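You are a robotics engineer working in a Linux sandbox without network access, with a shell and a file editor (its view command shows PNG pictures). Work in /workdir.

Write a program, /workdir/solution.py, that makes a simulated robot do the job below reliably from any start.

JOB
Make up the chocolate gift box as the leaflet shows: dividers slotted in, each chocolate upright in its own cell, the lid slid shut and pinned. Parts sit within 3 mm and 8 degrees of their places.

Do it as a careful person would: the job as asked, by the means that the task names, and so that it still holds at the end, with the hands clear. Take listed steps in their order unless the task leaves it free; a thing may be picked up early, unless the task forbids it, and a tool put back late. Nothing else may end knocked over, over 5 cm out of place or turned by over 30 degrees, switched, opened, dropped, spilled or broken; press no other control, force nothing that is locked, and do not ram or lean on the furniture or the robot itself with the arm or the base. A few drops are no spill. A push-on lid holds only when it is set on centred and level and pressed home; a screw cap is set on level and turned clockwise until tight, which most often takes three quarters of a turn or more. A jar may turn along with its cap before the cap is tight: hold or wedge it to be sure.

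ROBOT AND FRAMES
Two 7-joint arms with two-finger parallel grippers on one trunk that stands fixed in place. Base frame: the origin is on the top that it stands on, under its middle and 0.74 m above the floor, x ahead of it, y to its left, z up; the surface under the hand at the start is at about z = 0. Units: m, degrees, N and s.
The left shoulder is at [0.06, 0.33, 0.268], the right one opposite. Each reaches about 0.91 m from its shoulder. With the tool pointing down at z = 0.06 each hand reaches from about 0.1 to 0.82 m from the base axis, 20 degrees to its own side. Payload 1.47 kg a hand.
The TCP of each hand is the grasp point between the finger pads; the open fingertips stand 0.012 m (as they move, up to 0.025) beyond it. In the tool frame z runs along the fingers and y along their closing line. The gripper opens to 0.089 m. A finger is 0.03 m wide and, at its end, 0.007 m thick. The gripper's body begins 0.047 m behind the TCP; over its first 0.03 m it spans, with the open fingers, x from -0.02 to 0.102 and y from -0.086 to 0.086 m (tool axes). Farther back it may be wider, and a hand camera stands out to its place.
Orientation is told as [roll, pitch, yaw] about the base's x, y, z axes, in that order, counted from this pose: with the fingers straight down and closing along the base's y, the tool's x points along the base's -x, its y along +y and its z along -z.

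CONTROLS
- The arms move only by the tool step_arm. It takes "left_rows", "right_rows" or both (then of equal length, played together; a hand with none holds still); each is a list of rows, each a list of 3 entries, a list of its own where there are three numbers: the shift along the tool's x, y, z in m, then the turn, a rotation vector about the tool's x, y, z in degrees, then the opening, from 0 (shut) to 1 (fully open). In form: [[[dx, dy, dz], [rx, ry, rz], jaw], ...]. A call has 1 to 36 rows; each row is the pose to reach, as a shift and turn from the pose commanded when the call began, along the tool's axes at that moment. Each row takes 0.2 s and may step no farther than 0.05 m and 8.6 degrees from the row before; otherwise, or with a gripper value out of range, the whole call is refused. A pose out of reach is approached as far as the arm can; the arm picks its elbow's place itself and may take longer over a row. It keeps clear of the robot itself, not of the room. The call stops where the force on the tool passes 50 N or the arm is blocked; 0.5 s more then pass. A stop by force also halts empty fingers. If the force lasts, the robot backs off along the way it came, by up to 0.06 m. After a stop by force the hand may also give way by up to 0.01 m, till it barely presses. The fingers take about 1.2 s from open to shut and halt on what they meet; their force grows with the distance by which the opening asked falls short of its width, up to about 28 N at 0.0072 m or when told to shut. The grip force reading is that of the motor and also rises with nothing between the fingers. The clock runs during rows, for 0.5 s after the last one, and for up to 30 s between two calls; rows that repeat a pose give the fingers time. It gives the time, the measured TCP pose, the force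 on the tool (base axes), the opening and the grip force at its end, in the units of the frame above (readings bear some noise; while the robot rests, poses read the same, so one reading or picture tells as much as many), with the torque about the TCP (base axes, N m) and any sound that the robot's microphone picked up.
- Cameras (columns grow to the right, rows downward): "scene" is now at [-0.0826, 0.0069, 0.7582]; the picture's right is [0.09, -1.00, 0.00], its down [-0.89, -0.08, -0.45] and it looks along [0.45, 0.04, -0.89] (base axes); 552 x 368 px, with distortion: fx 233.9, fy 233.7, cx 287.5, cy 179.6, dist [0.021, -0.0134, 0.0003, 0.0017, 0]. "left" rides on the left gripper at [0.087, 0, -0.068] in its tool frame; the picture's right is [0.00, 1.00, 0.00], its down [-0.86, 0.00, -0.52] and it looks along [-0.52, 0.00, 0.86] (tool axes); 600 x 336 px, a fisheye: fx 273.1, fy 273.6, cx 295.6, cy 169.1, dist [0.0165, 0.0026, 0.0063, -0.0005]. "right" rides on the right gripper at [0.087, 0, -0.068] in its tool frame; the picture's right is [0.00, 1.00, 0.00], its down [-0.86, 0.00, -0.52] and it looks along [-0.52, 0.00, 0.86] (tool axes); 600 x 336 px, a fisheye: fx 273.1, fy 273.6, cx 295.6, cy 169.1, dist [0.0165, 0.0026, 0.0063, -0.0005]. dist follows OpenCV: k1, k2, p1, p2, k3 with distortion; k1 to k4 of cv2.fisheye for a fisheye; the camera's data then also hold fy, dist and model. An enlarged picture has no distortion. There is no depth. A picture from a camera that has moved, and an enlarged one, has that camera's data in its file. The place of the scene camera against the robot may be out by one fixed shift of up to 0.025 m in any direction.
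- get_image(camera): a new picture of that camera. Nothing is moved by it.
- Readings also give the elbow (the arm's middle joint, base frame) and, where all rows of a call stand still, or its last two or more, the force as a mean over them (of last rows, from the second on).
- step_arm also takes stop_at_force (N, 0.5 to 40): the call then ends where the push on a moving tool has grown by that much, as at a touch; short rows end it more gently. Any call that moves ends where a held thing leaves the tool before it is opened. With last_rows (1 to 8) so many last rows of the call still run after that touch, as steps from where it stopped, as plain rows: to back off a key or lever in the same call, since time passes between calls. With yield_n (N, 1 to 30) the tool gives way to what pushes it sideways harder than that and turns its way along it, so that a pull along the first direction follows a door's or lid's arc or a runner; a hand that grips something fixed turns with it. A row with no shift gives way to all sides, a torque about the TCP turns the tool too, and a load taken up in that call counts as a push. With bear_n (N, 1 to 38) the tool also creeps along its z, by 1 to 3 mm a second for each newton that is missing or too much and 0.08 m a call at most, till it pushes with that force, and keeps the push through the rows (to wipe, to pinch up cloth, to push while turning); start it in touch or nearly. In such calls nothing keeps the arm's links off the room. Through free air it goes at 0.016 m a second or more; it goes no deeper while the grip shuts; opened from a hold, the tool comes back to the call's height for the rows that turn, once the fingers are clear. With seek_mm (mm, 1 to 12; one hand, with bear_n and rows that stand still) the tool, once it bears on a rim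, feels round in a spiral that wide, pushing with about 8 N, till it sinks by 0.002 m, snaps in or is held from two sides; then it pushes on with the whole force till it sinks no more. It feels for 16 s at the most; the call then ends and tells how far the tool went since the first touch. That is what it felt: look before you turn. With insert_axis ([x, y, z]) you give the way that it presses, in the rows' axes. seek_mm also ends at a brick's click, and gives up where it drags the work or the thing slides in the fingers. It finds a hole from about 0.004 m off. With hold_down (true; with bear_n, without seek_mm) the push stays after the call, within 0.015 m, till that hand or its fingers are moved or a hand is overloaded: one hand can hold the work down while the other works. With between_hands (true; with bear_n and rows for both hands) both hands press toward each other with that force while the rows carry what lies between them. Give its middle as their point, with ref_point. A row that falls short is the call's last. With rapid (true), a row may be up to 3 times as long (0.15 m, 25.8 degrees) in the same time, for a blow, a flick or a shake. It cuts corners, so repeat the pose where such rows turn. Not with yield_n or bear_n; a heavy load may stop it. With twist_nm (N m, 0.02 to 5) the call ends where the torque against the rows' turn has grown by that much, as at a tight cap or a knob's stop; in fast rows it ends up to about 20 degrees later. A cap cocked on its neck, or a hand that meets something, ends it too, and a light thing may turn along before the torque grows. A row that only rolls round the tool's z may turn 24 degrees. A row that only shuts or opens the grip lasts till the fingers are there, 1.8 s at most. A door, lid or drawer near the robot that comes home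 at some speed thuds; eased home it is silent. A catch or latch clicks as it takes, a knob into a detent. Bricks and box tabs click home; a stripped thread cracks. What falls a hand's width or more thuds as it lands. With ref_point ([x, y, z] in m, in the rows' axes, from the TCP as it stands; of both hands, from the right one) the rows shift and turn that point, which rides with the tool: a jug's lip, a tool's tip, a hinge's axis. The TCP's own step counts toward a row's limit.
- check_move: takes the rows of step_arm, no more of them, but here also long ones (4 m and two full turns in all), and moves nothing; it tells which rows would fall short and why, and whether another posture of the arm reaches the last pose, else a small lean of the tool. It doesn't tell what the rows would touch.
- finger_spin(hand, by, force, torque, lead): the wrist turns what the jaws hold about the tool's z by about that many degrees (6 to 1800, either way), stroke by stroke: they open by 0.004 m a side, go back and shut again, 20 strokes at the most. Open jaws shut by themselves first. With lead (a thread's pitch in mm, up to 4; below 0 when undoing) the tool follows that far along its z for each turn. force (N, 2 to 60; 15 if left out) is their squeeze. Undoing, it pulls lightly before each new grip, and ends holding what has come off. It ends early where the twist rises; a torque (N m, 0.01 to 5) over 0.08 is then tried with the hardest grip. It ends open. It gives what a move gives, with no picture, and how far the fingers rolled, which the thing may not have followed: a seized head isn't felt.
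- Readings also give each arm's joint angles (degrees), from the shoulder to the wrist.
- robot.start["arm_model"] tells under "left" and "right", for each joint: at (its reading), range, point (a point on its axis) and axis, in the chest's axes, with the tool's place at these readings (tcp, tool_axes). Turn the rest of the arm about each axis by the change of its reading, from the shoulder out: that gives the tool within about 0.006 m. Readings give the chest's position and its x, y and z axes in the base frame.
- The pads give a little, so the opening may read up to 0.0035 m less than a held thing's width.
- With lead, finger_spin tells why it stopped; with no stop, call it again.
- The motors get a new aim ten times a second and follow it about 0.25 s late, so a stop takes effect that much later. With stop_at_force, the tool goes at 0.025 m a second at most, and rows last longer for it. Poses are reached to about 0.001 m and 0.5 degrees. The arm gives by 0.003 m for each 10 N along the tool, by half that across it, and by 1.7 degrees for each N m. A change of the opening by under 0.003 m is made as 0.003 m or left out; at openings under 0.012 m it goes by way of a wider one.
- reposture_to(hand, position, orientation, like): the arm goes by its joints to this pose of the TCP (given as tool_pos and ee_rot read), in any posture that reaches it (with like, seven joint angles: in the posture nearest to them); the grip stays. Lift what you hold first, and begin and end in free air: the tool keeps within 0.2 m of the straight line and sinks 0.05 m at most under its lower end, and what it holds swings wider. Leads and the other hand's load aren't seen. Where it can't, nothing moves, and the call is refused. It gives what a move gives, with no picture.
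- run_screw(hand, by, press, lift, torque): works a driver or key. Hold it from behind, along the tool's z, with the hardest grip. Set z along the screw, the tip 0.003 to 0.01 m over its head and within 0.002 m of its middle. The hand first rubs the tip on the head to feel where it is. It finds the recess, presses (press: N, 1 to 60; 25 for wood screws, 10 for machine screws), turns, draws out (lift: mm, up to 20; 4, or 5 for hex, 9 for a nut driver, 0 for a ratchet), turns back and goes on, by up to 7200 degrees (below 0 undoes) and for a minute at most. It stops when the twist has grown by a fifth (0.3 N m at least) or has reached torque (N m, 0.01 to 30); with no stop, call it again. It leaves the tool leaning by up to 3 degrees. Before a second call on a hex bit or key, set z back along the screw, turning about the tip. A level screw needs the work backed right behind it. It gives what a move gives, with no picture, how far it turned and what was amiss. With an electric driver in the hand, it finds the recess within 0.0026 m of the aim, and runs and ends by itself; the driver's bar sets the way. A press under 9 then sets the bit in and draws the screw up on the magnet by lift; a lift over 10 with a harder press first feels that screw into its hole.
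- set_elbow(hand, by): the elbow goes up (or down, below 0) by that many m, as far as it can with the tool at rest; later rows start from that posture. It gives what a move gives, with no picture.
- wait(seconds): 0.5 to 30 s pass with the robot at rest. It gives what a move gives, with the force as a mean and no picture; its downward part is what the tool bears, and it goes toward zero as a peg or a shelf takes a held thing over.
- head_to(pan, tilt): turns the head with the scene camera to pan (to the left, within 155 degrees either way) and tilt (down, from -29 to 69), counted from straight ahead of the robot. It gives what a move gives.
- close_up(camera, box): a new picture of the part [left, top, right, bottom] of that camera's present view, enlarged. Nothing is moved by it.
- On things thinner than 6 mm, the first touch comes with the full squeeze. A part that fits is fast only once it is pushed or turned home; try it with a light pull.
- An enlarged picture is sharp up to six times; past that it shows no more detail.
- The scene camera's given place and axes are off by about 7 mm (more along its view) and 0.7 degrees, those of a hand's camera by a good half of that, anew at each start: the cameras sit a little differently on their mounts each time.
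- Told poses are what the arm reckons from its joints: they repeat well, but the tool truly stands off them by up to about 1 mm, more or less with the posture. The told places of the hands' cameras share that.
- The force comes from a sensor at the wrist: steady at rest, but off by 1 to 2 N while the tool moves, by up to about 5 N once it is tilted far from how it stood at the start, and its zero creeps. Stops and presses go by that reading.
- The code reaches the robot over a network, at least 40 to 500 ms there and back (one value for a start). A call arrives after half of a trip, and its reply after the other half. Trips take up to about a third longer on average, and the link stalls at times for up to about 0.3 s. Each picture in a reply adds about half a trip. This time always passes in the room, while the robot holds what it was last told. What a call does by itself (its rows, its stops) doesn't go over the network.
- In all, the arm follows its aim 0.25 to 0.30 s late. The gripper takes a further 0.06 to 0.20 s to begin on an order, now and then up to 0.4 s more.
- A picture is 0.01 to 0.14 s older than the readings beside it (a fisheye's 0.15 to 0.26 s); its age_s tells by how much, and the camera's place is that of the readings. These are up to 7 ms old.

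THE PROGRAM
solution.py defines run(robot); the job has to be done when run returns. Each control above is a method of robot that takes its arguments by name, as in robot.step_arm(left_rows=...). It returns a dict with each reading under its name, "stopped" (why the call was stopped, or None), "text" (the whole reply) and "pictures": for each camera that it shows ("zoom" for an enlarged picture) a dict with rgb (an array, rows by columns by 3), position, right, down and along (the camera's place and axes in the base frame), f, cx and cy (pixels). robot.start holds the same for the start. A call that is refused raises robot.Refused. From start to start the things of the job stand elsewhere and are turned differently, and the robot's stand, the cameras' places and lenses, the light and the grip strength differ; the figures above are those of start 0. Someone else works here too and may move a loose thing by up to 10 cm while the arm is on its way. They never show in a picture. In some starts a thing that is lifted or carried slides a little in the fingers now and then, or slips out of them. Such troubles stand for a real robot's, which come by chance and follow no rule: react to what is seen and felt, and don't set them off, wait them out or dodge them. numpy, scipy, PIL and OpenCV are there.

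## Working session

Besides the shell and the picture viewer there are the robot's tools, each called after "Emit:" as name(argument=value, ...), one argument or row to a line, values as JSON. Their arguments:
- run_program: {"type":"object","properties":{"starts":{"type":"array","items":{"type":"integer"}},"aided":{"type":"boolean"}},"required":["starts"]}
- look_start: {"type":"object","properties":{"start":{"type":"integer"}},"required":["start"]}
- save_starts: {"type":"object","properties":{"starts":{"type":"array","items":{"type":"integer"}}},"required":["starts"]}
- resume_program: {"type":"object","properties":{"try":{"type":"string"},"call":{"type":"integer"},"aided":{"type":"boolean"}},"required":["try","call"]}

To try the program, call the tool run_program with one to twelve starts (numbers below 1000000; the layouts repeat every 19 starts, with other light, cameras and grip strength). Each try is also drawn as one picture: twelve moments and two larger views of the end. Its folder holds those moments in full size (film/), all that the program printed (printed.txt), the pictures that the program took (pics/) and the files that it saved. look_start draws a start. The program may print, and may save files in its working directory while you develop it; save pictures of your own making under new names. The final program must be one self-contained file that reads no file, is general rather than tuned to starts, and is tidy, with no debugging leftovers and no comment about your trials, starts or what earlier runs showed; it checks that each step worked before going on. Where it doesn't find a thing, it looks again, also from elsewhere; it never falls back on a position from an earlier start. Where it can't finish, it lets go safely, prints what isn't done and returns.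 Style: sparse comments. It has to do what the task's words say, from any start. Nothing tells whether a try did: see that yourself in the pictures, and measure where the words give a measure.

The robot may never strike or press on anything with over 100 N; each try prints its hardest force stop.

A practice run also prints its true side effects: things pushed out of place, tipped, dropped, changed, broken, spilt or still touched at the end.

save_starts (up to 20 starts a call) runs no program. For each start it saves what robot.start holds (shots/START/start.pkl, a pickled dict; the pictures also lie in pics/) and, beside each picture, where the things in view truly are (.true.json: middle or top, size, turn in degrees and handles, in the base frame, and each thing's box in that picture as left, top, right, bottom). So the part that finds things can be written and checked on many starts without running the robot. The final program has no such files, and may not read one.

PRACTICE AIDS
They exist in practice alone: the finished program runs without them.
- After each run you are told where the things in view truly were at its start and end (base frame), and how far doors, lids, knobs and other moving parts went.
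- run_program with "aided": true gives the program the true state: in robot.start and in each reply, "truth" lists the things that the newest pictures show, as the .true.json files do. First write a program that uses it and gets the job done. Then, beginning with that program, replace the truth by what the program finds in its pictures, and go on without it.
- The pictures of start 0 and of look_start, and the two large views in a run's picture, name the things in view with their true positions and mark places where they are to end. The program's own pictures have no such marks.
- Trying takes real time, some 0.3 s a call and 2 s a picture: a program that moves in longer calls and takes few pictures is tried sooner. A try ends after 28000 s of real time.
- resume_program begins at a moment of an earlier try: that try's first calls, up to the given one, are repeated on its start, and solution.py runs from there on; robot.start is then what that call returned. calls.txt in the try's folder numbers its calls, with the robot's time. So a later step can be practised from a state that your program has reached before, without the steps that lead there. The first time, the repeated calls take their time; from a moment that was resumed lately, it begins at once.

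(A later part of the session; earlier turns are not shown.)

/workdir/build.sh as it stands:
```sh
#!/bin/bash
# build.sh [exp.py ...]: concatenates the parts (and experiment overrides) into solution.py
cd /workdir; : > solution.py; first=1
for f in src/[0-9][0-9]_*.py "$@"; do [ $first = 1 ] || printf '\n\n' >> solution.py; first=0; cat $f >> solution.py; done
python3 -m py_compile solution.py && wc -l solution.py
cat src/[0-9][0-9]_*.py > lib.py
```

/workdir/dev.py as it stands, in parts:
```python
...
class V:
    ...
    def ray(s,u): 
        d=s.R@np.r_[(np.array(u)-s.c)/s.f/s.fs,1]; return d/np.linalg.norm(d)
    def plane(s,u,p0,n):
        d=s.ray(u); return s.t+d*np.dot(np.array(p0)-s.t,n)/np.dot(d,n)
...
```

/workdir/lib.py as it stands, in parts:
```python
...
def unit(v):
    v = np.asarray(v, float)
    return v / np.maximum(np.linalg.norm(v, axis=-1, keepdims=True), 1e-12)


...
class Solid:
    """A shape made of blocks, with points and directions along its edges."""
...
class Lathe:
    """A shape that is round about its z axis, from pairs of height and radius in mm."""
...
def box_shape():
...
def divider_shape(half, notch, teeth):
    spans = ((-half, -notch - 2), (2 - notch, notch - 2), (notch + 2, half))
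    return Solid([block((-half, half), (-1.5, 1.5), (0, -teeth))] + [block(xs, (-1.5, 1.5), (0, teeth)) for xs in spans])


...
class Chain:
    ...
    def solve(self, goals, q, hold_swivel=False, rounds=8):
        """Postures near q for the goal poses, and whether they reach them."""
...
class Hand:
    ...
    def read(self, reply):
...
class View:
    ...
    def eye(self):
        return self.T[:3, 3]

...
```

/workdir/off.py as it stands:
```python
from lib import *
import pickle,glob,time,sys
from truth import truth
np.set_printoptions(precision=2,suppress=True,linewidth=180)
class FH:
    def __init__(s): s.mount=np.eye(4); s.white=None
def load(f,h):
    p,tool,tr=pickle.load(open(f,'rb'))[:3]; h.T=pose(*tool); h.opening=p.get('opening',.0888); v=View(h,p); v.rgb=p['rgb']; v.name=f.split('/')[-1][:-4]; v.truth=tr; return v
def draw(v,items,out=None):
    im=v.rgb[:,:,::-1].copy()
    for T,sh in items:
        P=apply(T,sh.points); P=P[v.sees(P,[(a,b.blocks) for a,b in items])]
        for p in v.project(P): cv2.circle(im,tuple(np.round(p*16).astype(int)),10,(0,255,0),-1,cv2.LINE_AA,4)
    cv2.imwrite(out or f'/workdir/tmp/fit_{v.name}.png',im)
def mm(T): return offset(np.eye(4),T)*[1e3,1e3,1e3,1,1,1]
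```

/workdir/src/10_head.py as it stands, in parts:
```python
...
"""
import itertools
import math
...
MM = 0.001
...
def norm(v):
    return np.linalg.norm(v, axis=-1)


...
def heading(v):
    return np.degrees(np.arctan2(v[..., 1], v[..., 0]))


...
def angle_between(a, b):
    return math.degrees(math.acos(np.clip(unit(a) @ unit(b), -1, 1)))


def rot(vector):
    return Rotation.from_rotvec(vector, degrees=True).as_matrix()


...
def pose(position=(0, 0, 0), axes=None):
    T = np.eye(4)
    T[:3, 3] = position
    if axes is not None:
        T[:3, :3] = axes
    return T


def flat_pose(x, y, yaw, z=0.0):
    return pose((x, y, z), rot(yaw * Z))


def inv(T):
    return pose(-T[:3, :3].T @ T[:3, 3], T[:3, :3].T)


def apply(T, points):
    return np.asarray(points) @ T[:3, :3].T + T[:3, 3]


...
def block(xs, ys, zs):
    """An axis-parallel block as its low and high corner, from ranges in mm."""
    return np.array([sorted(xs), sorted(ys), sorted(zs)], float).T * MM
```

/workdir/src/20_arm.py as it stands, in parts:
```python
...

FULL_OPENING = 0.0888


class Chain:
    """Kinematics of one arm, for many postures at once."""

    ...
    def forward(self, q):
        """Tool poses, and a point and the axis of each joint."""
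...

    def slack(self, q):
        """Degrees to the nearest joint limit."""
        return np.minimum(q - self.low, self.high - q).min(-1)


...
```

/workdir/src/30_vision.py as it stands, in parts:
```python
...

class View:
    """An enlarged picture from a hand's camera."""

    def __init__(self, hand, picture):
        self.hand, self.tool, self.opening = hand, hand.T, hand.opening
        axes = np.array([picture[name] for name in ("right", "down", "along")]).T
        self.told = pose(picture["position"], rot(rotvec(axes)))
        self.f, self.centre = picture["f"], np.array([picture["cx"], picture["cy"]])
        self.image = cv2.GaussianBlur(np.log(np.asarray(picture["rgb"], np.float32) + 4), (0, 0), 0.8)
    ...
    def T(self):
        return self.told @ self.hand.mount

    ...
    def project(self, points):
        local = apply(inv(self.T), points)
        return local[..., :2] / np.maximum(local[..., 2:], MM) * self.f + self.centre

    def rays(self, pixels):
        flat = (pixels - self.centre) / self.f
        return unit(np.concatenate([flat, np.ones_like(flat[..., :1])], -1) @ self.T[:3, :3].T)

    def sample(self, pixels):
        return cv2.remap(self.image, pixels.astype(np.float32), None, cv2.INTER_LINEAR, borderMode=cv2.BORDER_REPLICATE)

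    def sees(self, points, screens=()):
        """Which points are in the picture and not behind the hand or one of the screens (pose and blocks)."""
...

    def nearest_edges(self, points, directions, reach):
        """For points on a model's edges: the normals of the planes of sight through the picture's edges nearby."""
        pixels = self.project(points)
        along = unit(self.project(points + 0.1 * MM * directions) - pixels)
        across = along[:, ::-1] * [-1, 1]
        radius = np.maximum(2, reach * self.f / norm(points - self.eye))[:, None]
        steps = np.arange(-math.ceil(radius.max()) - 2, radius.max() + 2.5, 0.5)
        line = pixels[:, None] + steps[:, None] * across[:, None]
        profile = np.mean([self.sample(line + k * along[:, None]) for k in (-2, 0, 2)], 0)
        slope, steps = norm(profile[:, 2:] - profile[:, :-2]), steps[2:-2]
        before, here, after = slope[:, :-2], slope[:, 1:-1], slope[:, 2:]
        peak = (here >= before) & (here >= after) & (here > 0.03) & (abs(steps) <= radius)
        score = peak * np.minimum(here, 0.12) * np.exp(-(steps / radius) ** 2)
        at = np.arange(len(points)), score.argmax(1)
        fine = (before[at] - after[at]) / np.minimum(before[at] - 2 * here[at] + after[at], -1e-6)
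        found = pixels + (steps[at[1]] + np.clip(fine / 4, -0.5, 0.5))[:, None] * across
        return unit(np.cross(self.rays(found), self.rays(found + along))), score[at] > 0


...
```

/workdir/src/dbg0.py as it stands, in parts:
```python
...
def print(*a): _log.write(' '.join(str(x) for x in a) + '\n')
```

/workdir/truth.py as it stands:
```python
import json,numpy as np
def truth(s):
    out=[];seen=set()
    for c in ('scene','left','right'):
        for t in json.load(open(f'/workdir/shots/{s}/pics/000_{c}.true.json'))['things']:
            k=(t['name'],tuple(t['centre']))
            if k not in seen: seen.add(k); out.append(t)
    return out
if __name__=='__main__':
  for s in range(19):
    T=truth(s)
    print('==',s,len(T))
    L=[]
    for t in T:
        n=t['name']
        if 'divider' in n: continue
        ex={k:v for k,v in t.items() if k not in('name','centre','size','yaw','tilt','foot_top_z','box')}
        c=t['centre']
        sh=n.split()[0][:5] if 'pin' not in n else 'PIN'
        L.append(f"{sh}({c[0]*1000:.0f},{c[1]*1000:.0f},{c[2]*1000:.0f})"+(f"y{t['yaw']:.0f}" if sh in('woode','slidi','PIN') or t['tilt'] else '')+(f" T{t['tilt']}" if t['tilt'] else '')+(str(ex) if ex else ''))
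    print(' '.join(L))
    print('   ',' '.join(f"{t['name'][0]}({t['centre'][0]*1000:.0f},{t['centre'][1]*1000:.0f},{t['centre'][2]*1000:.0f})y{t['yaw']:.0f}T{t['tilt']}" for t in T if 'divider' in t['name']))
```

View /workdir/tmp/a.png

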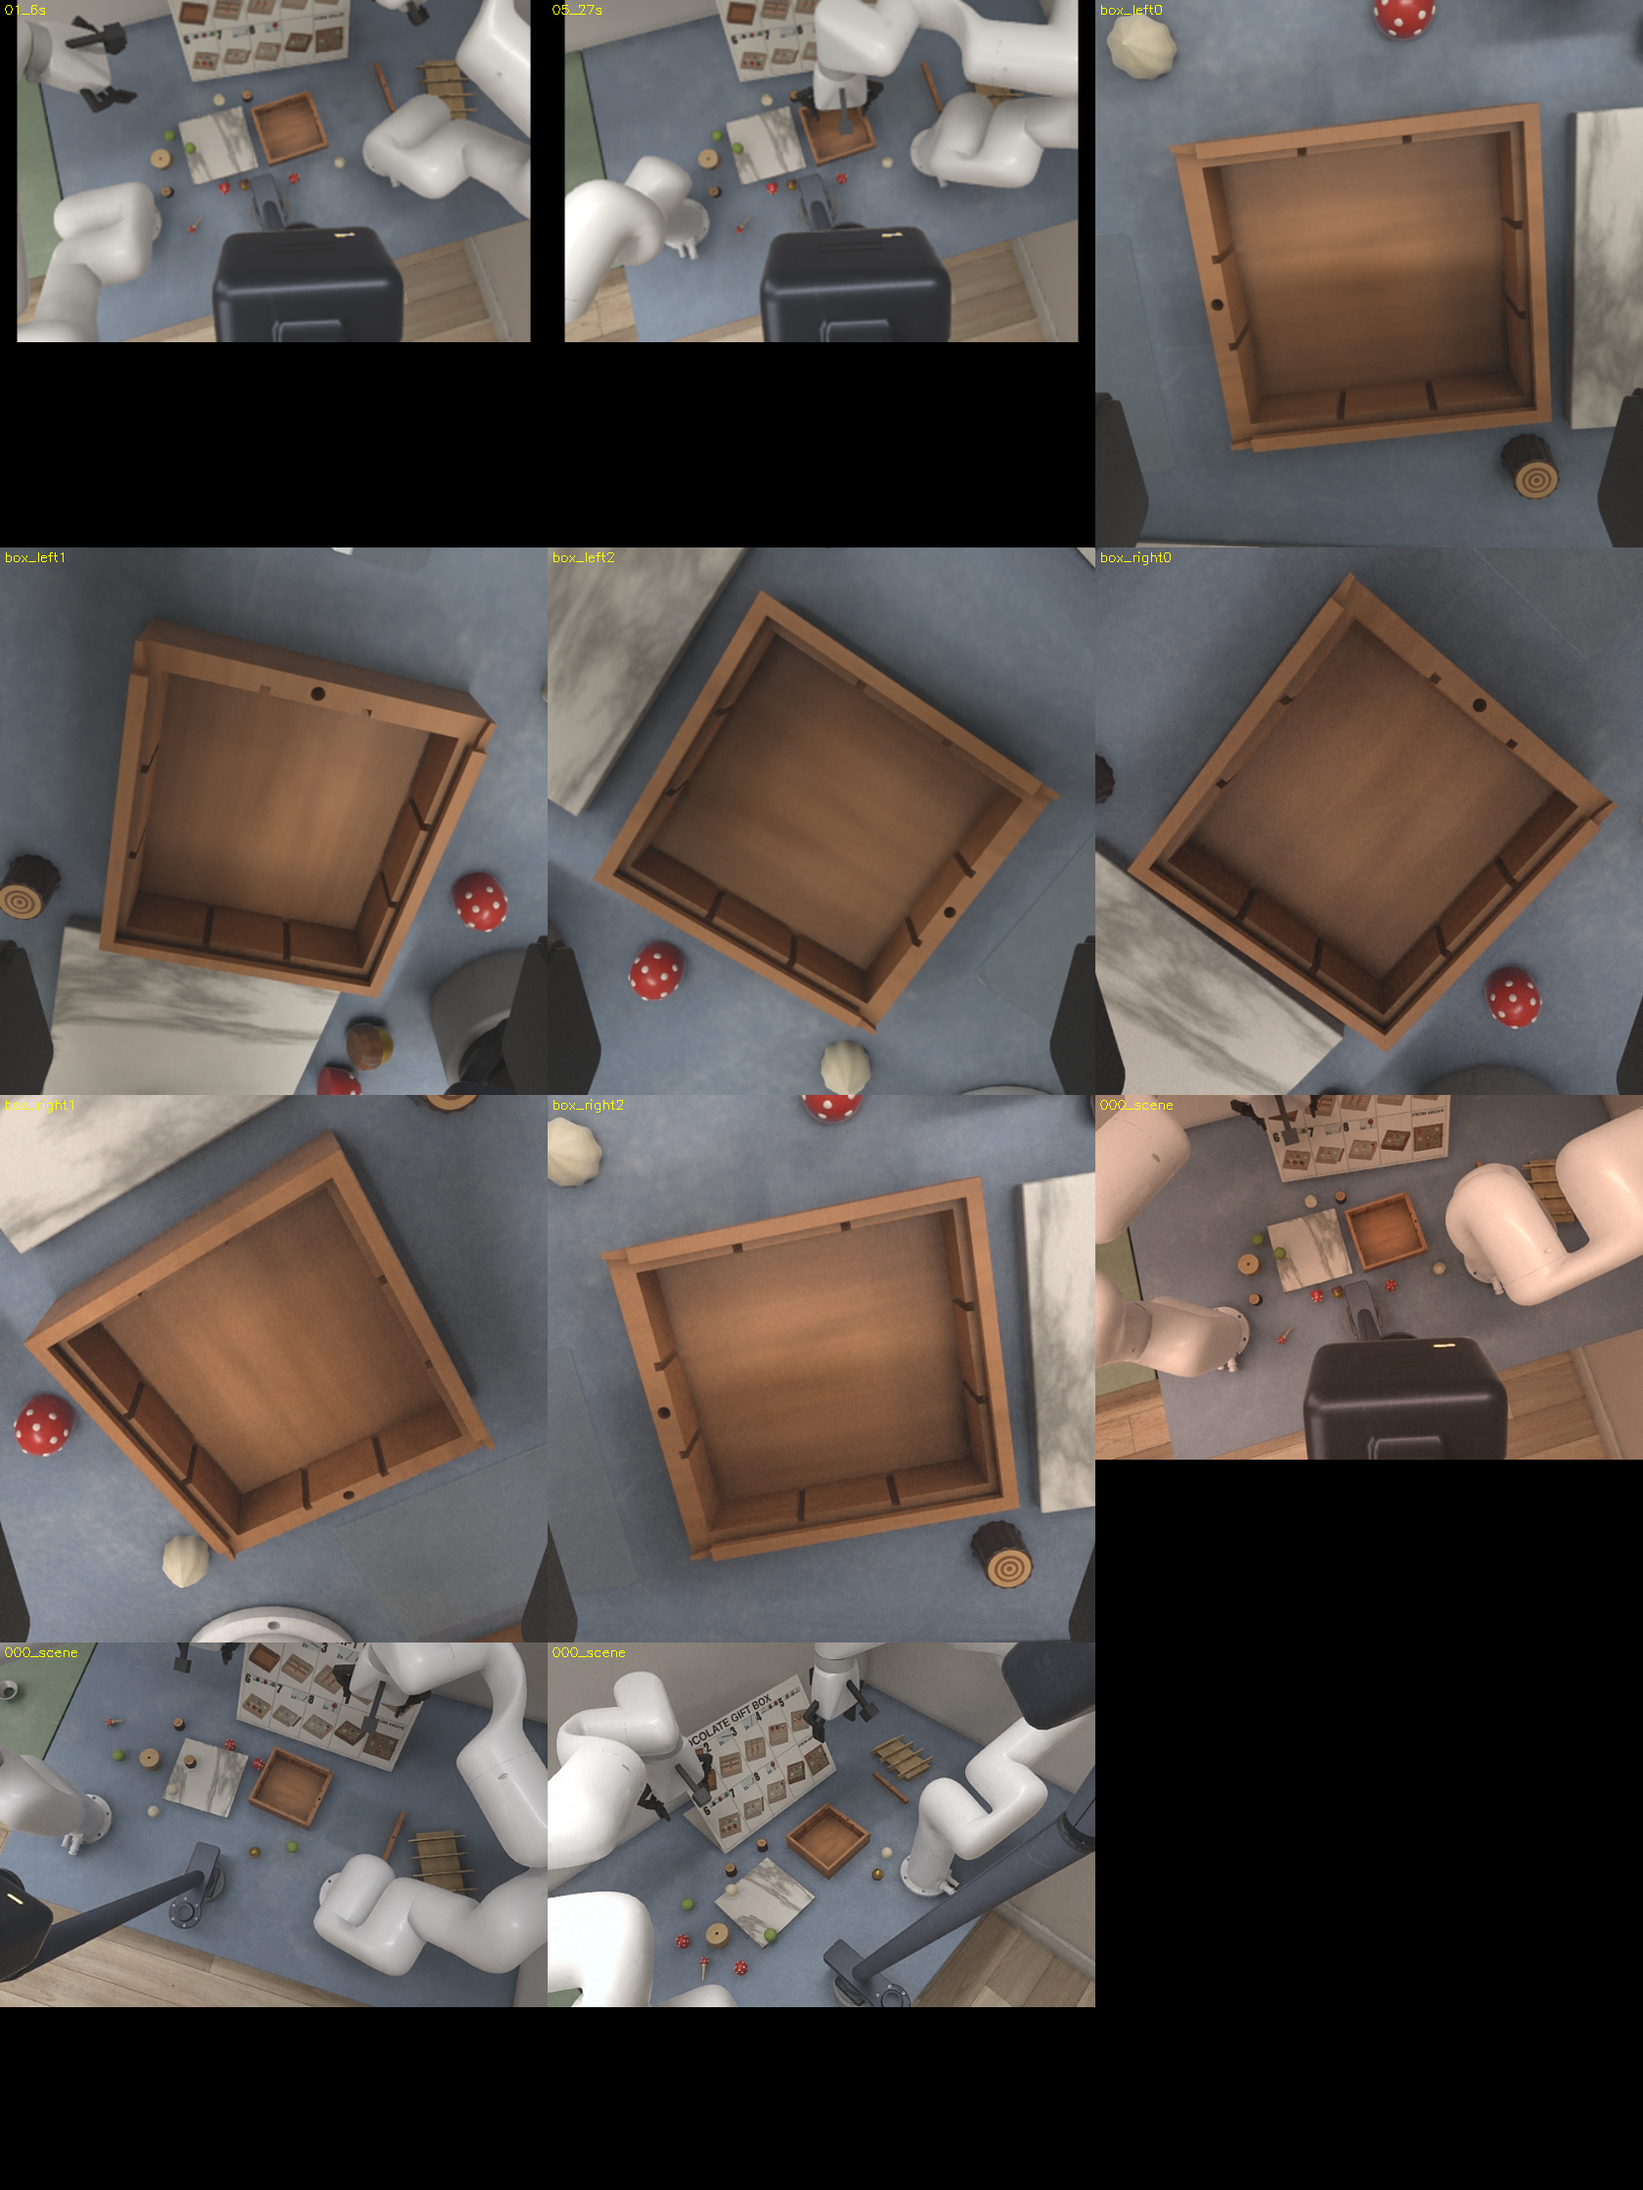

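```bash
cd /workdir && python3 - <<'E'
from dev import *
a=V('runs/008_start10/sv1.pkl'); b=V('runs/008_start10/sv2.pkl')
def tri(*vu):
    A=0;B=0
    for v,u in vu:
        d=v.ray(u); M=np.eye(3)-np.outer(d,d); A=A+M; B=B+M@v.t
    return np.linalg.solve(A,B)
print(tri((a,(528,461)),(b,(533,151))),tri((a,(530,524)),(b,(535,214))),b.plane((506,222),[0,0,0],[0,0,1]),b.plane((555,266),[0,0,0],[0,0,1]), tri((a,(550,430)),(b,(555,160))))
c=V('runs/008_start10/sv3.pkl'); print(c.plane((442,272),[0,0,0],[0,0,1]),c.plane((495,329),[0,0,0],[0,0,1]),[c.plane(u,[0,0,.012],[0,0,1]) for u in((165,66),(317,66),(317,218))])
d=pickle.load(open('shots/4/start.pkl','rb')); print({k:v for k,v in d['pictures']['left'].items() if k!='rgb'})
for s in range(19):
    d=pickle.load(open(f'shots/{s}/start.pkl','rb')); print(s,d['left_tool_pos'],d['right_tool_pos'],d['right_ee_rot'],d['pictures']['left']['f'],d['pictures']['left']['rgb'].shape, d['pictures']['left'].get('model'))
E
```

```text
[ 0.08  -0.029  0.11 ] [0.079 0.026 0.11 ] [ 0.046 -0.005 -0.   ] [-0.01   0.046  0.   ] [ 0.028 -0.047  0.058]
[0.117 0.321 0.   ] [0.056 0.386 0.   ] [array([0.43 , 0.092, 0.012]), array([0.26 , 0.092, 0.012]), array([0.261, 0.262, 0.012])]
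{'position': array([0.302, 0.036, 0.354]), 'right': array([0.001, 1.   , 0.   ]), 'down': array([ 0.856, -0.001,  0.517]), 'along': array([ 0.517, -0.   , -0.856]), 'f': 273.1, 'cx': 295.6, 'cy': 169.1, 'fy': 273.6, 'dist': array([ 0.017,  0.003,  0.006, -0.001]), 'model': 'fisheye', 'age_s': 0.211}
0 [0.4436, 0.4821, 0.3289] [0.3892, -0.0428, 0.3258] [0.0, 0.0, 0.0] 273.1 (336, 600, 3) fisheye
1 [0.4073, 0.2196, 0.2859] [0.3654, -0.1394, 0.3204] [-0.1, 0.1, 0.0] 273.1 (336, 600, 3) fisheye
2 [0.431, 0.1689, 0.2726] [0.4232, -0.188, 0.2509] [0.0, -0.1, 0.0] 273.1 (336, 600, 3) fisheye
3 [0.4252, 0.4473, 0.267] [0.4581, -0.066, 0.2569] [0.0, 0.0, 0.0] 273.1 (336, 600, 3) fisheye
4 [0.3897, 0.0366, 0.2852] [0.1043, -0.6203, 0.3209] [0.0, 0.0, 0.0] 273.1 (336, 600, 3) fisheye
5 [0.3856, 0.0685, 0.3527] [0.4008, -0.2315, 0.3152] [0.0, 0.0, 0.0] 273.1 (336, 600, 3) fisheye
6 [0.4592, 0.4471, 0.2497] [0.524, -0.0614, 0.3452] [0.0, 0.0, 0.0] 273.1 (336, 600, 3) fisheye
7 [0.379, 0.2669, 0.317] [0.3854, -0.0704, 0.3528] [0.0, -0.1, 0.1] 273.1 (336, 600, 3) fisheye
8 [0.38, 0.2643, 0.3074] [0.4303, -0.1712, 0.2678] [0.0, 0.0, 0.0] 273.1 (336, 600, 3) fisheye
9 [0.3959, 0.2405, 0.2813] [0.385, -0.0725, 0.3162] [0.0, 0.0, 0.0] 273.1 (336, 600, 3) fisheye
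10 [0.393, 0.2446, 0.2708] [0.4579, -0.0686, 0.2507] [0.0, 0.0, 0.0] 273.1 (336, 600, 3) fisheye
11 [0.448, 0.1169, 0.2463] [0.3882, -0.2525, 0.3314] [-0.1, 0.0, 0.0] 273.1 (336, 600, 3) fisheye
12 [0.4065, 0.3069, 0.2598] [0.4598, -0.049, 0.2658] [0.0, 0.0, 0.1] 273.1 (336, 600, 3) fisheye
13 [0.4616, 0.0281, 0.2659] [0.3497, -0.3018, 0.3296] [0.1, 0.1, 0.3] 273.1 (336, 600, 3) fisheye
14 [0.3763, 0.2699, 0.3088] [0.3765, -0.1075, 0.297] [0.0, -0.1, 0.0] 273.1 (336, 600, 3) fisheye
15 [0.471, 0.2522, 0.2476] [0.3788, -0.101, 0.3202] [-0.1, 0.0, 0.1] 273.1 (336, 600, 3) fisheye
16 [0.391, 0.2475, 0.3446] [0.3711, -0.1264, 0.3056] [0.0, 0.1, -0.1] 273.1 (336, 600, 3) fisheye
17 [0.3864, 0.2545, 0.3421] [0.375, -0.1138, 0.3179] [0.0, -0.1, 0.0] 273.1 (336, 600, 3) fisheye
18 [0.3905, -0.03, 0.2975] [0.1861, -0.71, 0.3483] [0.0, -0.1, -0.2] 273.1 (336, 600, 3) fisheye
```

```bash
cd /workdir
cat > src/17_things.py <<'E'
# ---------------------------------------------------------------- the things

# Hue, saturation and lightness, once the table has been made its usual blue.
COLOURS = {
    "table": ((-180, -90), (0.06, 9), (-9, 9)),
    "glass": ((-180, -138), (0.06, 9), (-9, 9)),
    "pale": ((-180, 180), (0, 0.075), (-0.45, 9)),
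    "cream": ((35, 110), (0.065, 0.2), (-0.4, 9)),
    "red": ((-25, 14), (0.3, 9), (-9, 9)),
    "bark": ((-25, 60), (0.035, 0.3), (-9, -0.5)),
    "brown": ((14, 45), (0.12, 0.7), (-9, -0.1)),
    "wood": ((28, 55), (0.2, 0.75), (-9, 9)),
    "tan": ((55, 88), (0.16, 0.5), (-9, 9)),
    "gold": ((45, 90), (0.5, 9), (-9, 9)),
    "green": ((90, 135), (0.22, 9), (-9, 9)),
}


class Kind:
    """A kind of thing. Its looks from above, at height z, are patches of colour that stand out from their rims."""

    def __init__(self, name, shape, z, *patches):
        self.name, self.shape, self.z, self.patches = name, shape, z * MM, patches
        self.colours = patches[0][0]


class Thing:
    def __init__(self, kind, T):
        self.kind, self.shape, self.T = kind, kind.shape, T

    @property
    def middle(self):
        return apply(self.T, (self.shape.points.min(0) + self.shape.points.max(0)) / 2)

    @property
    def tilt(self):
        return angle_between(self.T[:3, 2], Z)


def patch(colours, xs, ys, rim=0, weight=1.0):
    return colours, block(xs, ys, (0, 0))[:, :2], rim * MM, weight


def chocolate(name, colours, *profile):
    return Kind(name, Lathe(*profile), 18, patch(colours, (-12, 12), (-12, 12), 14))


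def plain(name, colours, x, y, z):
    return Kind(name, Solid([block((-x, x), (-y, y), (0, z))]), z, patch(colours, (-x, x), (-y, y), 10))


# The box's x points to the side where the lid goes in, its y to the back row.
FLOOR, LEDGE, PIN_X = 5.1 * MM, 36.9 * MM, 74.3 * MM
BOX = Kind("box", box_shape(), 44, patch("wood", (-80, 80), (-75.5, 75.5), 10))
LID = Kind("lid", Solid([block((68.75, 79.85), (-70.8, 70.8), (3, 18)), block((-75.5, 79.85), (-71, 71), (0, 3))]), 15,
           patch("wood", (68.75, 79.85), (-71, 71), 8), patch("glass", (-75, 65), (-71, 71), 20, 0.3))
LONG = Kind("long divider", divider_shape(71.9, 23.5, 9.8), 3, patch("tan", (-72, 72), (-10, 10), 6))
SHORT = Kind("short divider", divider_shape(67.4, 22, -9.8), 3, patch("tan", (-67.5, 67.5), (-10, 10), 6))
PIN = Kind("pin", Lathe((0, 1.3), (5, 2.5), (28, 2.5), (28, 4.7), (35, 4.7), (35, 8.6), (39.5, 9), (44, 7.2), (47, 4), (48, 1)),
           12, patch("red", (-7, 7), (-7, 7), 7))
TOADSTOOL = chocolate("toadstool", "red", (0, 12.5), (1.5, 14), (13, 14), (20, 11.5), (25, 6.5), (27, 1.5))
MOSS = chocolate("moss", "green", (0, 9), (5.5, 14), (15, 14), (21, 11), (25, 6), (26, 1.5))
SNOWDROP = chocolate("snowdrop", "cream", (0, 12), (2, 14), (12, 14), (20, 8.8), (28, 1))
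ACORN = chocolate("acorn", "gold brown", (0, 10), (3, 14.3), (11, 14.3), (19, 12), (25, 7), (29, 1))
STUMP = chocolate("stump", "bark wood", (0, 14.4), (4, 13.3), (23, 13.2), (24, 12))
RACK = plain("rack", "tan", 45, 82.5, 15.6)
SLAB = plain("slab", "pale", 85, 85, 12)
HOLDER = Kind("pin holder", Lathe((0, 24), (34, 24)), 32, patch("tan", (-20, 20), (-20, 20), 14))
LEAFLET = Kind("leaflet", Solid([block((0.64 * z, 195), (-212, 212), (z, z + 10)) for z in range(0, 260, 10)], 1.0), 0,
               patch("pale cream", (0, 20), (-210, 210)), patch("table", (-20, 0), (-210, 210)),
               patch("table", (0, 20), (215, 240), weight=0.4), patch("table", (0, 20), (-215, -240), weight=0.4))

DIVIDER_Z = FLOOR + 9.8 * MM
ROWS = {1: (TOADSTOOL, STUMP, SNOWDROP), 0: (SNOWDROP, ACORN, MOSS), -1: (MOSS, TOADSTOOL, STUMP)}
# The leaflet's steps: each part, and its place in the box's frame.
STEPS = [(LONG, flat_pose(0, y, 0, DIVIDER_Z)) for y in (0.022, -0.022)]
STEPS += [(SHORT, flat_pose(x, 0, 90, DIVIDER_Z)) for x in (-0.0235, 0.0235)]
STEPS += [(ROWS[j][i + 1], pose((0.047 * i, 0.044 * j, FLOOR))) for j in ROWS for i in (-1, 1, 0)]
STEPS += [(LID, pose((0, 0, LEDGE))), (PIN, pose((PIN_X, 0, LEDGE - 10 * MM)))]
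E
python3 - <<'E'
s=open('src/30_vision.py').read()
s=s.replace('''    def sample(self, pixels):
        return cv2.remap(self.image, pixels.astype(np.float32), None, cv2.INTER_LINEAR, borderMode=cv2.BORDER_REPLICATE)
''','''    @functools.cached_property
    def tones(self):
        """Red and yellow tint and lightness of each pixel; not a number where the hand is in the way."""
        tones = raw_tones(self.image)
        tones[..., :2] += TABLE_TINT - self.hand.table_tint
        grid = np.stack(np.meshgrid(*[np.arange(2, n, 5.0) for n in self.size]), -1)
        seen = self.sees(self.eye + 0.2 * self.rays(grid.reshape(-1, 2))).reshape(grid.shape[:2])
        seen = cv2.resize(cv2.erode(np.uint8(seen), None), self.size, interpolation=cv2.INTER_NEAREST) > 0
        tones[~seen] = np.nan
        table = coloured(tones, "table")
        tones[..., 2] -= np.median(tones[table if table.mean() > 0.1 else seen, 2])
        return tones
''')
s=s.replace("self.sample(line + k * along[:, None])","sample(self.image, line + k * along[:, None])")
s=s.replace('''class View:''','''TABLE_TINT = np.array([-0.09, -0.12])


def sample(image, pixels):
    return cv2.remap(image, pixels.astype(np.float32), None, cv2.INTER_LINEAR, borderMode=cv2.BORDER_REPLICATE)


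def raw_tones(image):
    red, green, blue = np.moveaxis(image, -1, 0)
    return np.stack([red - green, green - blue, green], -1)


def table_tint(views):
    """The tint of the table, the bluest large surface, as one camera shows it."""
    tones = np.concatenate([raw_tones(view.image[::4, ::4]).reshape(-1, 3) for view in views])
    tints = tones[tones[:, 2] > np.percentile(tones[:, 2], 20), :2]
    low, high = np.percentile(tints.sum(1), (10, 45))
    return np.median(tints[(tints.sum(1) > low) & (tints.sum(1) < high)], 0)


def coloured(tones, colours):
    values = heading(tones), norm(tones[..., :2]), tones[..., 2]
    return np.any([np.all([(v >= low) & (v <= high) for v, (low, high) in zip(values, COLOURS[name])], 0)
                   for name in colours.split()], 0)


class View:''',1)
s+='''

class Mosaic:
    """A level plane at height z as it looks from above, pieced together from pictures."""

    def __init__(self, views, z, low, high, cell):
        self.cell = cell
        self.points = np.stack(np.meshgrid(*map(np.arange, low[:2], high[:2], [cell] * 2), [z], indexing="ij"), -1)[:, :, 0]
        self.tones = np.full(self.points.shape, np.nan, np.float32)
        least = np.full(self.points.shape[:2], np.inf)
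        for view in views:
            tones = sample(view.tones, view.project(self.points))
            grain = norm(self.points - view.eye) / view.f
            better = (grain < least) & np.isfinite(tones[..., 0])
            self.tones[better], least[better] = tones[better], grain[better]

    def erase(self, thing, margin):
        local = apply(inv(thing.T), self.points)[..., :2]
        low, high = thing.shape.points.min(0)[:2] - margin, thing.shape.points.max(0)[:2] + margin
        inside = norm(local) < high[0] if isinstance(thing.shape, Lathe) else ((local > low) & (local < high)).all(-1)
        self.tones[inside] = np.nan

    def best_match(self, patches, yaws=(0,)):
        """The level pose at which the patches fit best, and how well (1 for a perfect patch)."""
        half = math.ceil(max(norm(abs(corners).max(0) + rim) for _, corners, rim, _ in patches) / self.cell)
        around = np.moveaxis(np.mgrid[-half:half + 1, -half:half + 1], 0, -1) * self.cell
        masks = {colours: np.float32(coloured(self.tones, colours)) for colours, *_ in patches}

        def area(local, low, high):
            return np.clip(np.minimum(local - low, high - local) / self.cell + 0.5, 0, 1).prod(-1)

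        best = None, -np.inf
        for yaw in yaws:
            local = around @ rot(yaw * Z)[:2, :2]
            kernels = dict.fromkeys(masks, 0)
            for colours, (low, high), rim, weight in patches:
                inside = area(local, low, high)
                ring = area(local, low - rim, high + rim) - inside
                kernels[colours] += weight * (inside / inside.sum() - ring / max(ring.sum(), 1))
            score = sum(cv2.filter2D(masks[name], -1, kernels[name], borderType=cv2.BORDER_CONSTANT) for name in masks)
            if score.max() > best[1]:
                best = flat_pose(*self.points.reshape(-1, 3)[score.argmax(), :2], yaw), score.max()
        return best
'''
open('src/30_vision.py','w').write(s)
s=open('src/10_head.py').read().replace("import itertools","import functools\nimport itertools"); open('src/10_head.py','w').write(s)
E
./build.sh; cat > m8.py <<'E'
from off import *
LOW,HIGH=(-0.06,-0.95),(0.85,0.8)
for d in sorted(glob.glob('runs/00[78]_start*')):
    t0=time.time(); s=int(d.split('start')[1]); T=truth(s); R,L=FH(),FH()
    V=[load(f'{d}/sv{k}.pkl',(R,R,L,L)[k]) for k in range(4)]; R.table_tint=table_tint(V[:2]); L.table_tint=table_tint(V[2:])
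    out=[];things=[]
    def err(th):
        c=[t for t in T if th.kind.name in t['name'] and ('pin' in t['name'])==(th.kind is PIN)]
        return '' if not c else '%.0f'%(min(norm(np.array(t['centre'])[:2]-th.middle[:2]) for t in c)*1e3)
    for kind,yaws in((BOX,range(0,90,5)),(LEAFLET,range(-45,46,3)),(RACK,range(0,180,5)),(LID,range(0,360,4)),(SLAB,range(0,90,4)),(HOLDER,[0])):
        m=Mosaic(V,kind.z,LOW,HIGH,.004)
        for t in things: m.erase(t,.004)
        P,sc=m.best_match(kind.patches,yaws); things.append(Thing(kind,P)); out.append(f'{kind.name[:4]} {sc:.2f} y{heading(P[:3,0]):.0f} e{err(things[-1])}')
    m=Mosaic(V,.018,LOW,(.65,things[0].T[1,3]+.55),.002)
    for t in things:
        if t.kind is not SLAB: m.erase(t,.005)
    for kind in(MOSS,MOSS,TOADSTOOL,TOADSTOOL,PIN,ACORN,SNOWDROP,SNOWDROP,STUMP,STUMP,MOSS,TOADSTOOL,PIN,ACORN,SNOWDROP,STUMP):
        P,sc=m.best_match(kind.patches); t=Thing(kind,P); m.erase(t,.003); out.append(f'{kind.name[:2]} {sc:.2f}'+(f'/{err(t)}' if len(out)<16 else ''))
    print(s,'%.1fs'%(time.time()-t0),' '.join(out[:6]),'\n    ',' '.join(out[6:]))
E
python3 m8.py
```

```text
577 solution.py
16 5.2s box 0.67 y5 e19 leaf 2.48 y3 e rack 0.89 y100 e lid 0.82 y-88 e6 slab 0.73 y4 e pin  0.82 y0 e 
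     mo 0.88/7 mo 0.84/8 to 0.87/4 to 0.83/9 pi 0.83/8 ac 0.60/46 sn 0.90/12 sn 0.89/13 st 0.77/380 st 0.79/392 mo 0.25 to 0.02 pi 0.04 ac 0.67 sn 0.24 st 0.81
4 4.1s box 0.68 y5 e10 leaf 2.72 y-6 e rack 0.81 y75 e lid 0.78 y-92 e4 slab 0.86 y0 e pin  0.81 y0 e 
     mo 0.89/4 mo 0.89/5 to 0.87/7 to 0.84/3 pi 0.77/702 ac 0.87/8 sn 0.86/6 sn 0.85/3 st 0.68/4 st 0.64/5 mo 0.00 to 0.38 pi 0.50 ac 0.55 sn 0.65 st 0.56
9 4.5s box 0.71 y0 e6 leaf 2.68 y6 e rack 0.82 y65 e lid 0.91 y24 e1 slab 0.85 y88 e pin  0.83 y0 e 
     mo 0.89/4 mo 0.88/8 to 0.85/11 to 0.85/7 pi 0.84/18 ac 0.67/6 sn 0.83/1 sn 0.82/5 st 0.75/3 st 0.34/170 mo 0.01 to 0.00 pi 0.00 ac 0.35 sn 0.47 st 0.33
0 3.7s box 0.71 y5 e5 leaf 2.62 y3 e rack 0.80 y70 e lid 0.86 y-96 e3 slab 0.89 y0 e pin  0.83 y0 e 
     mo 0.88/2 mo 0.86/3 to 0.86/4 to 0.84/4 pi 0.90/19 ac 0.67/3 sn 0.81/2 sn 0.80/3 st 0.67/4 st 0.60/2 mo 0.06 to 0.03 pi 0.00 ac 0.11 sn 0.19 st 0.19
1 4.5s box 0.67 y0 e28 leaf 2.68 y0 e rack 0.83 y120 e lid 0.82 y-80 e6 slab 0.87 y8 e pin  0.82 y0 e 
     mo 0.89/5 mo 0.89/6 to 0.85/8 to 0.84/5 pi 0.86/20 ac 0.70/8 sn 0.85/10 sn 0.83/6 st 0.72/107 st 0.69/4 mo 0.00 to 0.00 pi 0.00 ac 0.54 sn 0.34 st 0.68
10 3.6s box 0.76 y85 e4 leaf 2.60 y0 e rack 0.84 y120 e lid 0.77 y92 e148 slab 0.88 y0 e pin  0.81 y0 e 
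     mo 0.89/7 mo 0.88/6 to 0.89/4 to 0.86/6 pi 0.82/12 ac 0.58/7 sn 0.89/10 sn 0.79/8 st 0.80/5 st 0.47/9 mo 0.00 to 0.01 pi 0.00 ac 0.12 sn 0.21 st 0.28
11 4.4s box 0.88 y80 e8 leaf 2.69 y-3 e rack 0.82 y110 e lid 0.80 y-96 e5 slab 0.72 y0 e pin  0.84 y0 e 
     mo 0.89/5 mo 0.88/5 to 0.90/6 to 0.85/6 pi 0.88/21 ac 0.64/8 sn 0.87/2 sn 0.81/4 st 0.80/5 st 0.19/4 mo 0.00 to 0.01 pi 0.00 ac 0.13 sn 0.19 st 0.11
13 4.3s box 0.76 y85 e1 leaf 2.68 y0 e rack 0.79 y80 e lid 0.87 y-100 e2 slab 0.83 y0 e pin  0.84 y0 e 
     mo 0.88/6 mo 0.88/6 to 0.84/7 to 0.83/9 pi 0.84/24 ac 0.71/2 sn 0.87/6 sn 0.81/1 st 0.69/4 st 0.66/2 mo 0.00 to 0.00 pi 0.00 ac 0.19 sn 0.21 st 0.15
14 5.1s box 0.79 y85 e3 leaf 2.68 y0 e rack 0.83 y70 e lid 0.80 y100 e141 slab 0.84 y0 e pin  0.81 y0 e 
     mo 0.87/3 mo 0.85/1 to 0.85/3 to 0.84/2 pi 0.81/17 ac 0.72/3 sn 0.87/8 sn 0.80/4 st 0.21/217 st 0.23/206 mo 0.06 to 0.01 pi 0.00 ac 0.01 sn 0.69 st 0.15
2 3.7s box 0.91 y85 e3 leaf 2.71 y0 e rack 0.83 y85 e lid 0.86 y-96 e5 slab 0.80 y4 e pin  0.81 y0 e 
     mo 0.88/5 mo 0.88/4 to 0.86/6 to 0.86/9 pi 0.78/9 ac 0.77/6 sn 0.89/12 sn 0.83/4 st 0.90/3 st 0.59/7 mo 0.00 to 0.01 pi 0.00 ac 0.09 sn 0.20 st 0.20
3 4.6s box 0.83 y85 e0 leaf 2.64 y6 e rack 0.79 y95 e lid 0.89 y-84 e8 slab 0.87 y0 e pin  0.82 y0 e 
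     mo 0.88/2 mo 0.85/3 to 0.86/2 to 0.84/0 pi 0.80/17 ac 0.67/5 sn 0.83/4 sn 0.78/1 st 0.80/1 st 0.50/252 mo 0.03 to 0.00 pi 0.00 ac 0.08 sn 0.76 st 0.14
5 4.7s box 0.71 y5 e6 leaf 2.67 y6 e rack 0.81 y115 e lid 0.88 y-92 e6 slab 0.88 y0 e pin  0.78 y0 e 
     mo 0.89/1 mo 0.88/4 to 0.86/1 to 0.85/4 pi 0.77/15 ac 0.66/5 sn 0.84/6 sn 0.77/4 st 0.82/8 st 0.59/2 mo 0.00 to 0.01 pi 0.00 ac 0.26 sn 0.21 st 0.26
6 4.0s box 0.81 y85 e8 leaf 2.64 y-3 e rack 0.84 y120 e lid 0.81 y-88 e9 slab 0.85 y0 e pin  0.81 y0 e 
     mo 0.89/8 mo 0.87/9 to 0.86/7 to 0.83/9 pi 0.85/25 ac 0.72/10 sn 0.89/9 sn 0.86/6 st 0.56/10 st 0.39/123 mo 0.00 to 0.00 pi 0.00 ac 0.14 sn 0.60 st 0.36
7 3.8s box 0.79 y85 e3 leaf 2.72 y3 e rack 0.82 y100 e lid 0.81 y-68 e6 slab 0.89 y0 e pin  0.82 y0 e 
     mo 0.89/2 mo 0.88/1 to 0.84/4 to 0.82/4 pi 0.80/15 ac 0.60/1 sn 0.86/4 sn 0.85/4 st 0.62/3 st 0.34/453 mo 0.00 to 0.02 pi 0.04 ac 0.06 sn 0.78 st 0.26
8 4.1s box 0.70 y0 e7 leaf 2.70 y0 e rack 0.88 y105 e lid 0.75 y-88 e7 slab 0.85 y0 e pin  0.74 y0 e 
     mo 0.89/3 mo 0.88/1 to 0.84/6 to 0.82/4 pi 0.36/3 ac 0.58/1 sn 0.85/7 sn 0.79/3 st 0.68/2 st 0.56/10 mo 0.00 to 0.00 pi 0.00 ac 0.35 sn 0.21 st 0.35
```

```bash
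cd /workdir && cat > m9.py <<'E'
from off import *
for d in sorted(glob.glob('runs/00[78]_start*')):
    s=int(d.split('start')[1]); T=truth(s); R,L=FH(),FH()
    V=[load(f'{d}/sv{k}.pkl',(R,R,L,L)[k]) for k in range(4)]; R.table_tint=table_tint(V[:2]); L.table_tint=table_tint(V[2:])
    t=[t for t in T if 'lid' in t['name']][0]; P=flat_pose(*t['centre'][:2],t['yaw']); o=[]
    for v in V[:2]:
        m=Mosaic([v],0,P[:2,3]-.25,P[:2,3]+.25,.002); l=apply(inv(P),m.points); r=abs(l[...,:2]).max(-1); tb=coloured(m.tones,'table')
        g=m.tones[...,1]-m.tones[...,0]
        for sel in (r<.06,(r>.085)&(r<.11)): o.append('%.3f h%.0f n%.1f'%(np.nanmedian(g[sel]),np.nanmedian(heading(m.tones)[sel]),tb[sel].mean()))
    print(s,o)
E
python3 m9.py 2>/dev/null
```

```text
16 ['0.002 h-136 n0.8', '-0.029 h-126 n0.9', '0.002 h-136 n1.0', '-0.030 h-126 n0.9']
4 ['-0.003 h-134 n1.0', '-0.031 h-126 n1.0', '-0.003 h-134 n1.0', '-0.031 h-126 n0.9']
9 ['-0.001 h-135 n0.8', '-0.028 h-127 n0.8', '0.003 h-136 n1.0', '-0.029 h-126 n0.9']
0 ['-0.009 h-132 n0.4', '-0.029 h-127 n0.5', '0.001 h-135 n1.0', '-0.029 h-127 n1.0']
1 ['-0.001 h-135 n0.8', '-0.030 h-126 n1.0', '0.002 h-136 n1.0', '-0.029 h-126 n0.9']
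10 ['-0.002 h-134 n0.9', '-0.030 h-127 n0.7', '-0.001 h-135 n1.0', '-0.030 h-127 n1.0']
11 ['-0.002 h-134 n0.9', '-0.030 h-126 n1.0', '-0.003 h-134 n1.0', '-0.030 h-126 n0.9']
13 ['0.001 h-135 n1.0', '-0.030 h-126 n1.0', '-0.004 h-134 n1.0', '-0.030 h-126 n0.6']
14 ['-0.005 h-133 n0.5', '-0.031 h-126 n0.3', '-0.004 h-134 n1.0', '-0.031 h-126 n0.9']
2 ['0.000 h-135 n1.0', '-0.030 h-126 n1.0', '-0.003 h-134 n1.0', '-0.031 h-126 n0.9']
3 ['-0.005 h-134 n0.3', '-0.031 h-125 n0.5', '0.002 h-136 n0.9', '-0.031 h-126 n1.0']
5 ['-0.001 h-135 n0.8', '-0.030 h-126 n0.9', '0.000 h-135 n1.0', '-0.031 h-126 n0.8']
6 ['0.003 h-136 n0.9', '-0.027 h-127 n0.7', '0.001 h-135 n1.0', '-0.029 h-126 n1.0']
7 ['0.000 h-135 n0.9', '-0.029 h-127 n0.6', '-0.001 h-135 n1.0', '-0.032 h-126 n0.9']
8 ['-0.001 h-135 n1.0', '-0.028 h-127 n0.8', '-0.002 h-134 n1.0', '-0.028 h-127 n0.9']
```

```bash
cd /workdir && python3 - <<'E'
s=open('src/17_things.py').read()
s=s.replace('"glass": ((-180, -138)','"glass": ((-150, -131)').replace('"stump", "bark wood"','"stump", "bark brown wood tan"')
s=s.replace('''
DIVIDER_Z =''','''MAST = Kind("mast", Solid([block((-65, 48), (-52, 52), (0, 62)), block((-60, 81), (-30, 30), (0, 112)),
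                           block((-120, 25), (-25, 25), (0, 900))], 1.0), 0)
ARM_BASE = Kind("arm base", Lathe((0, 52), (340, 52)), 0)
ARM_FOOT = Kind("arm foot", Lathe((0, 64), (12, 64)), 0)

DIVIDER_Z =''').replace("        self.colours = patches[0][0]\n","        self.colours = patches[0][0] if patches else None\n")
open('src/17_things.py','w').write(s)
s=open('src/30_vision.py').read()
a=s.index('    def __init__(self, views, z, low'); b=s.index('    def best_match')
s=s[:a]+'''    def __init__(self, views, z, low, high, cell, without=()):
        self.cell = cell
        self.points = np.stack(np.meshgrid(*map(np.arange, low[:2], high[:2], [cell] * 2), [z], indexing="ij"), -1)[:, :, 0]
        self.tones = np.full(self.points.shape, np.nan, np.float32)
        least = np.full(self.points.shape[:2], np.inf)
        for view in views:
            tones = np.where(view.covered(without, 4 * MM)[..., None], np.nan, view.tones)
            tones = sample(tones, view.project(self.points))
            grain = norm(self.points - view.eye) / view.f
            better = (grain < least) & np.isfinite(tones[..., 0])
            self.tones[better], least[better] = tones[better], grain[better]

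    def erase(self, middle, radius):
        self.tones[norm((self.points - middle)[..., :2]) < radius] = np.nan

'''+s[b:]
s=s.replace('''    def nearest_edges(''','''    def covered(self, things, margin):
        """The pixels that these things take up."""
        mask = np.zeros(self.image.shape[:2], np.uint8)
        for thing in things:
            width = max(1, round(2 * margin * self.f / norm(thing.T[:3, 3] - self.eye)))
            for hull in thing.shape.hulls:
                corners = np.minimum(apply(thing.T, hull), (np.inf, np.inf, 0.8 * self.eye[2]))
                if (apply(inv(self.T), corners)[:, 2] > 0.01).all():
                    outline = cv2.convexHull(np.int32(self.project(corners)))
                    cv2.polylines(cv2.fillConvexPoly(mask, outline, 1), [outline], True, 1, width)
        return mask > 0

    def nearest_edges(''')
open('src/30_vision.py','w').write(s)

s=open('src/20_arm.py').read()
s=s.replace('''FULL_OPENING = 0.0888
''','''FULL_OPENING = 0.0888
# Balls that cover an arm: shoulder and upper arm, elbow and forearm, wrist, hand.
BALL_RADII = np.array([62, 62, 55, 55, 60, 65, 65, 48, 48, 55, 45, 45, 42, 50, 50, 25, 30]) * MM
UPPER_ARM, FOREARM, LOWER_ARM, HAND = slice(0, 4), slice(4, 9), slice(4, 13), slice(12, None)
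''')
s=s.replace('''    def slack(self, q):''','''    def balls(self, q):
        """Tool poses, and the middles of the balls that cover the arm."""
        T, points, axes = self.forward(q)
        shoulder, upper, elbow, wrist = (points[:, k] for k in (1, 2, 3, 4))
        side, up, out, fore = (axes[:, k] for k in (1, 2, 3, 4))
        side, up, out = self.handed * side, unit(upper - shoulder), self.handed * out
        fore = fore * np.sign((fore * (wrist - elbow)).sum(1, keepdims=True))
        tool = [(T @ (x * MM, 0, z * MM, 1))[:, :3] for x, z in ((0, -245), (0, -200), (0, -155), (0, -110), (0, -65), (87, -72), (0, -5))]
        return T, np.stack([shoulder, shoulder + 0.06 * side, shoulder + 0.06 * side + 0.1 * up, shoulder + 0.19 * up,
                            elbow, elbow - 0.1 * out, elbow - 0.1 * out + 0.07 * fore, wrist - 0.18 * fore, wrist - 0.09 * fore,
                            wrist, *tool], 1)

    def slack(self, q):''')
open('src/20_arm.py','w').write(s)
E
python3 -c "
import pickle,numpy as np
s=pickle.load(open('/workdir/shots/0/start.pkl','rb')); print(s['arm_model']['left'])"; grep -n "hand_" -B8 -A3 src/e2.py | head -50; sed -n 1,5p runs/004_start3/calls.txt | cut -c1-300
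```

```text
{'at': [-51.9, -14.66, 26.42, 113.93, 6.59, 79.31, 152.52], 'range': [[-175.0, 175.0], [-116.0, 118.0], [-175.0, 175.0], [-3.0, 181.0], [-175.0, 175.0], [-95.0, 178.0], [-175.0, 175.0]], 'point': [[0.06, 0.33, 0.0], [0.06, 0.33, 0.0], [0.0142, 0.2716, 0.2835], [0.0607, 0.293, 0.2954], [0.3761, 0.4469, 0.3076], [0.3761, 0.4469, 0.3076], [0.4436, 0.482, 0.2106]], 'axis': [[0.0, 0.0, -1.0], [-0.7869, 0.617, 0.0], [0.1562, 0.1992, -0.9674], [-0.4392, 0.8913, 0.1126], [-0.872, -0.4531, 0.1852], [-0.4611, 0.8873, -0.0001], [-0.0004, -0.0001, 1.0]], 'slides': [False, False, False, False, False, False, False], 'tcp': [0.4436, 0.482, 0.0608], 'tool_axes': [[-1.0, 0.0003, -0.0004], [0.0003, 1.0, 0.0001], [0.0004, 0.0001, -1.0]]}
30-    R.go([0.33,-0.02,0.25],rpy(0,0,-270))
31-    L.go([0.33,0.35,0.3],rpy(0,0,-90))
32-    L.look([0.33,-0.02,0.33],0.36,-90,-59);L.go()
33-    for k,yaw in enumerate((-270,-180)):
34-        R.go(R=rpy(0,0,yaw))
35-        for j in (1,.5,.32,0):
36-            R.go(jaw=j,hold=5)
37-            if j in (1,.32):
38:                zoom(robot,'left',[150,20,450,320],f'hand_{k}_{j}',L)
39-            zoom(robot,'left',[230,70,360,170],f'tip_{k}_{j}',L)
1 2.9 s step_arm
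2 4.5 s step_arm
3 6.7 s step_arm
4 7.0 s close_up
5 9.7 s step_arm
```

```bash
cd /workdir && sed -i 's/side, up, out = self.handed \* side, unit(upper - shoulder), self.handed \* out/up = unit(upper - shoulder)/; s/side, up, out, fore = (axes\[:, k\] for k in (1, 2, 3, 4))/side, out, fore = axes[:, 1], axes[:, 3], self.sense * axes[:, 4]/; /fore = fore \* np.sign/d' src/20_arm.py && ./build.sh && python3 - <<'E'
from off import *
ims=[]
for s in (11,13,5,9):
    d=pickle.load(open(f'shots/{s}/start.pkl','rb')); p=d['pictures']['scene']; im=p['rgb'][:,:,::-1].copy(); C=pose(p['position'],np.array([p['right'],p['down'],p['along']]).T)
    for side in('left','right'):
        T,B=Chain(d,side).balls(np.array(d[f'{side}_joint angles'])); l=apply(inv(C),B[0])
        for k,(q,r) in enumerate(zip(l,BALL_RADII)):
            if q[2]>.05: cv2.circle(im,tuple((q[:2]/q[2]*p['f']+[p['cx'],p['cy']]).astype(int)),int(r/q[2]*p['f']),(0,0,255) if k<4 else (0,200,0) if k<9 else (255,0,0),1)
    ims.append(im)
cv2.imwrite('tmp/a.png',np.vstack([np.hstack(ims[:2]),np.hstack(ims[2:])]))
E
```

```text
605 solution.py
```

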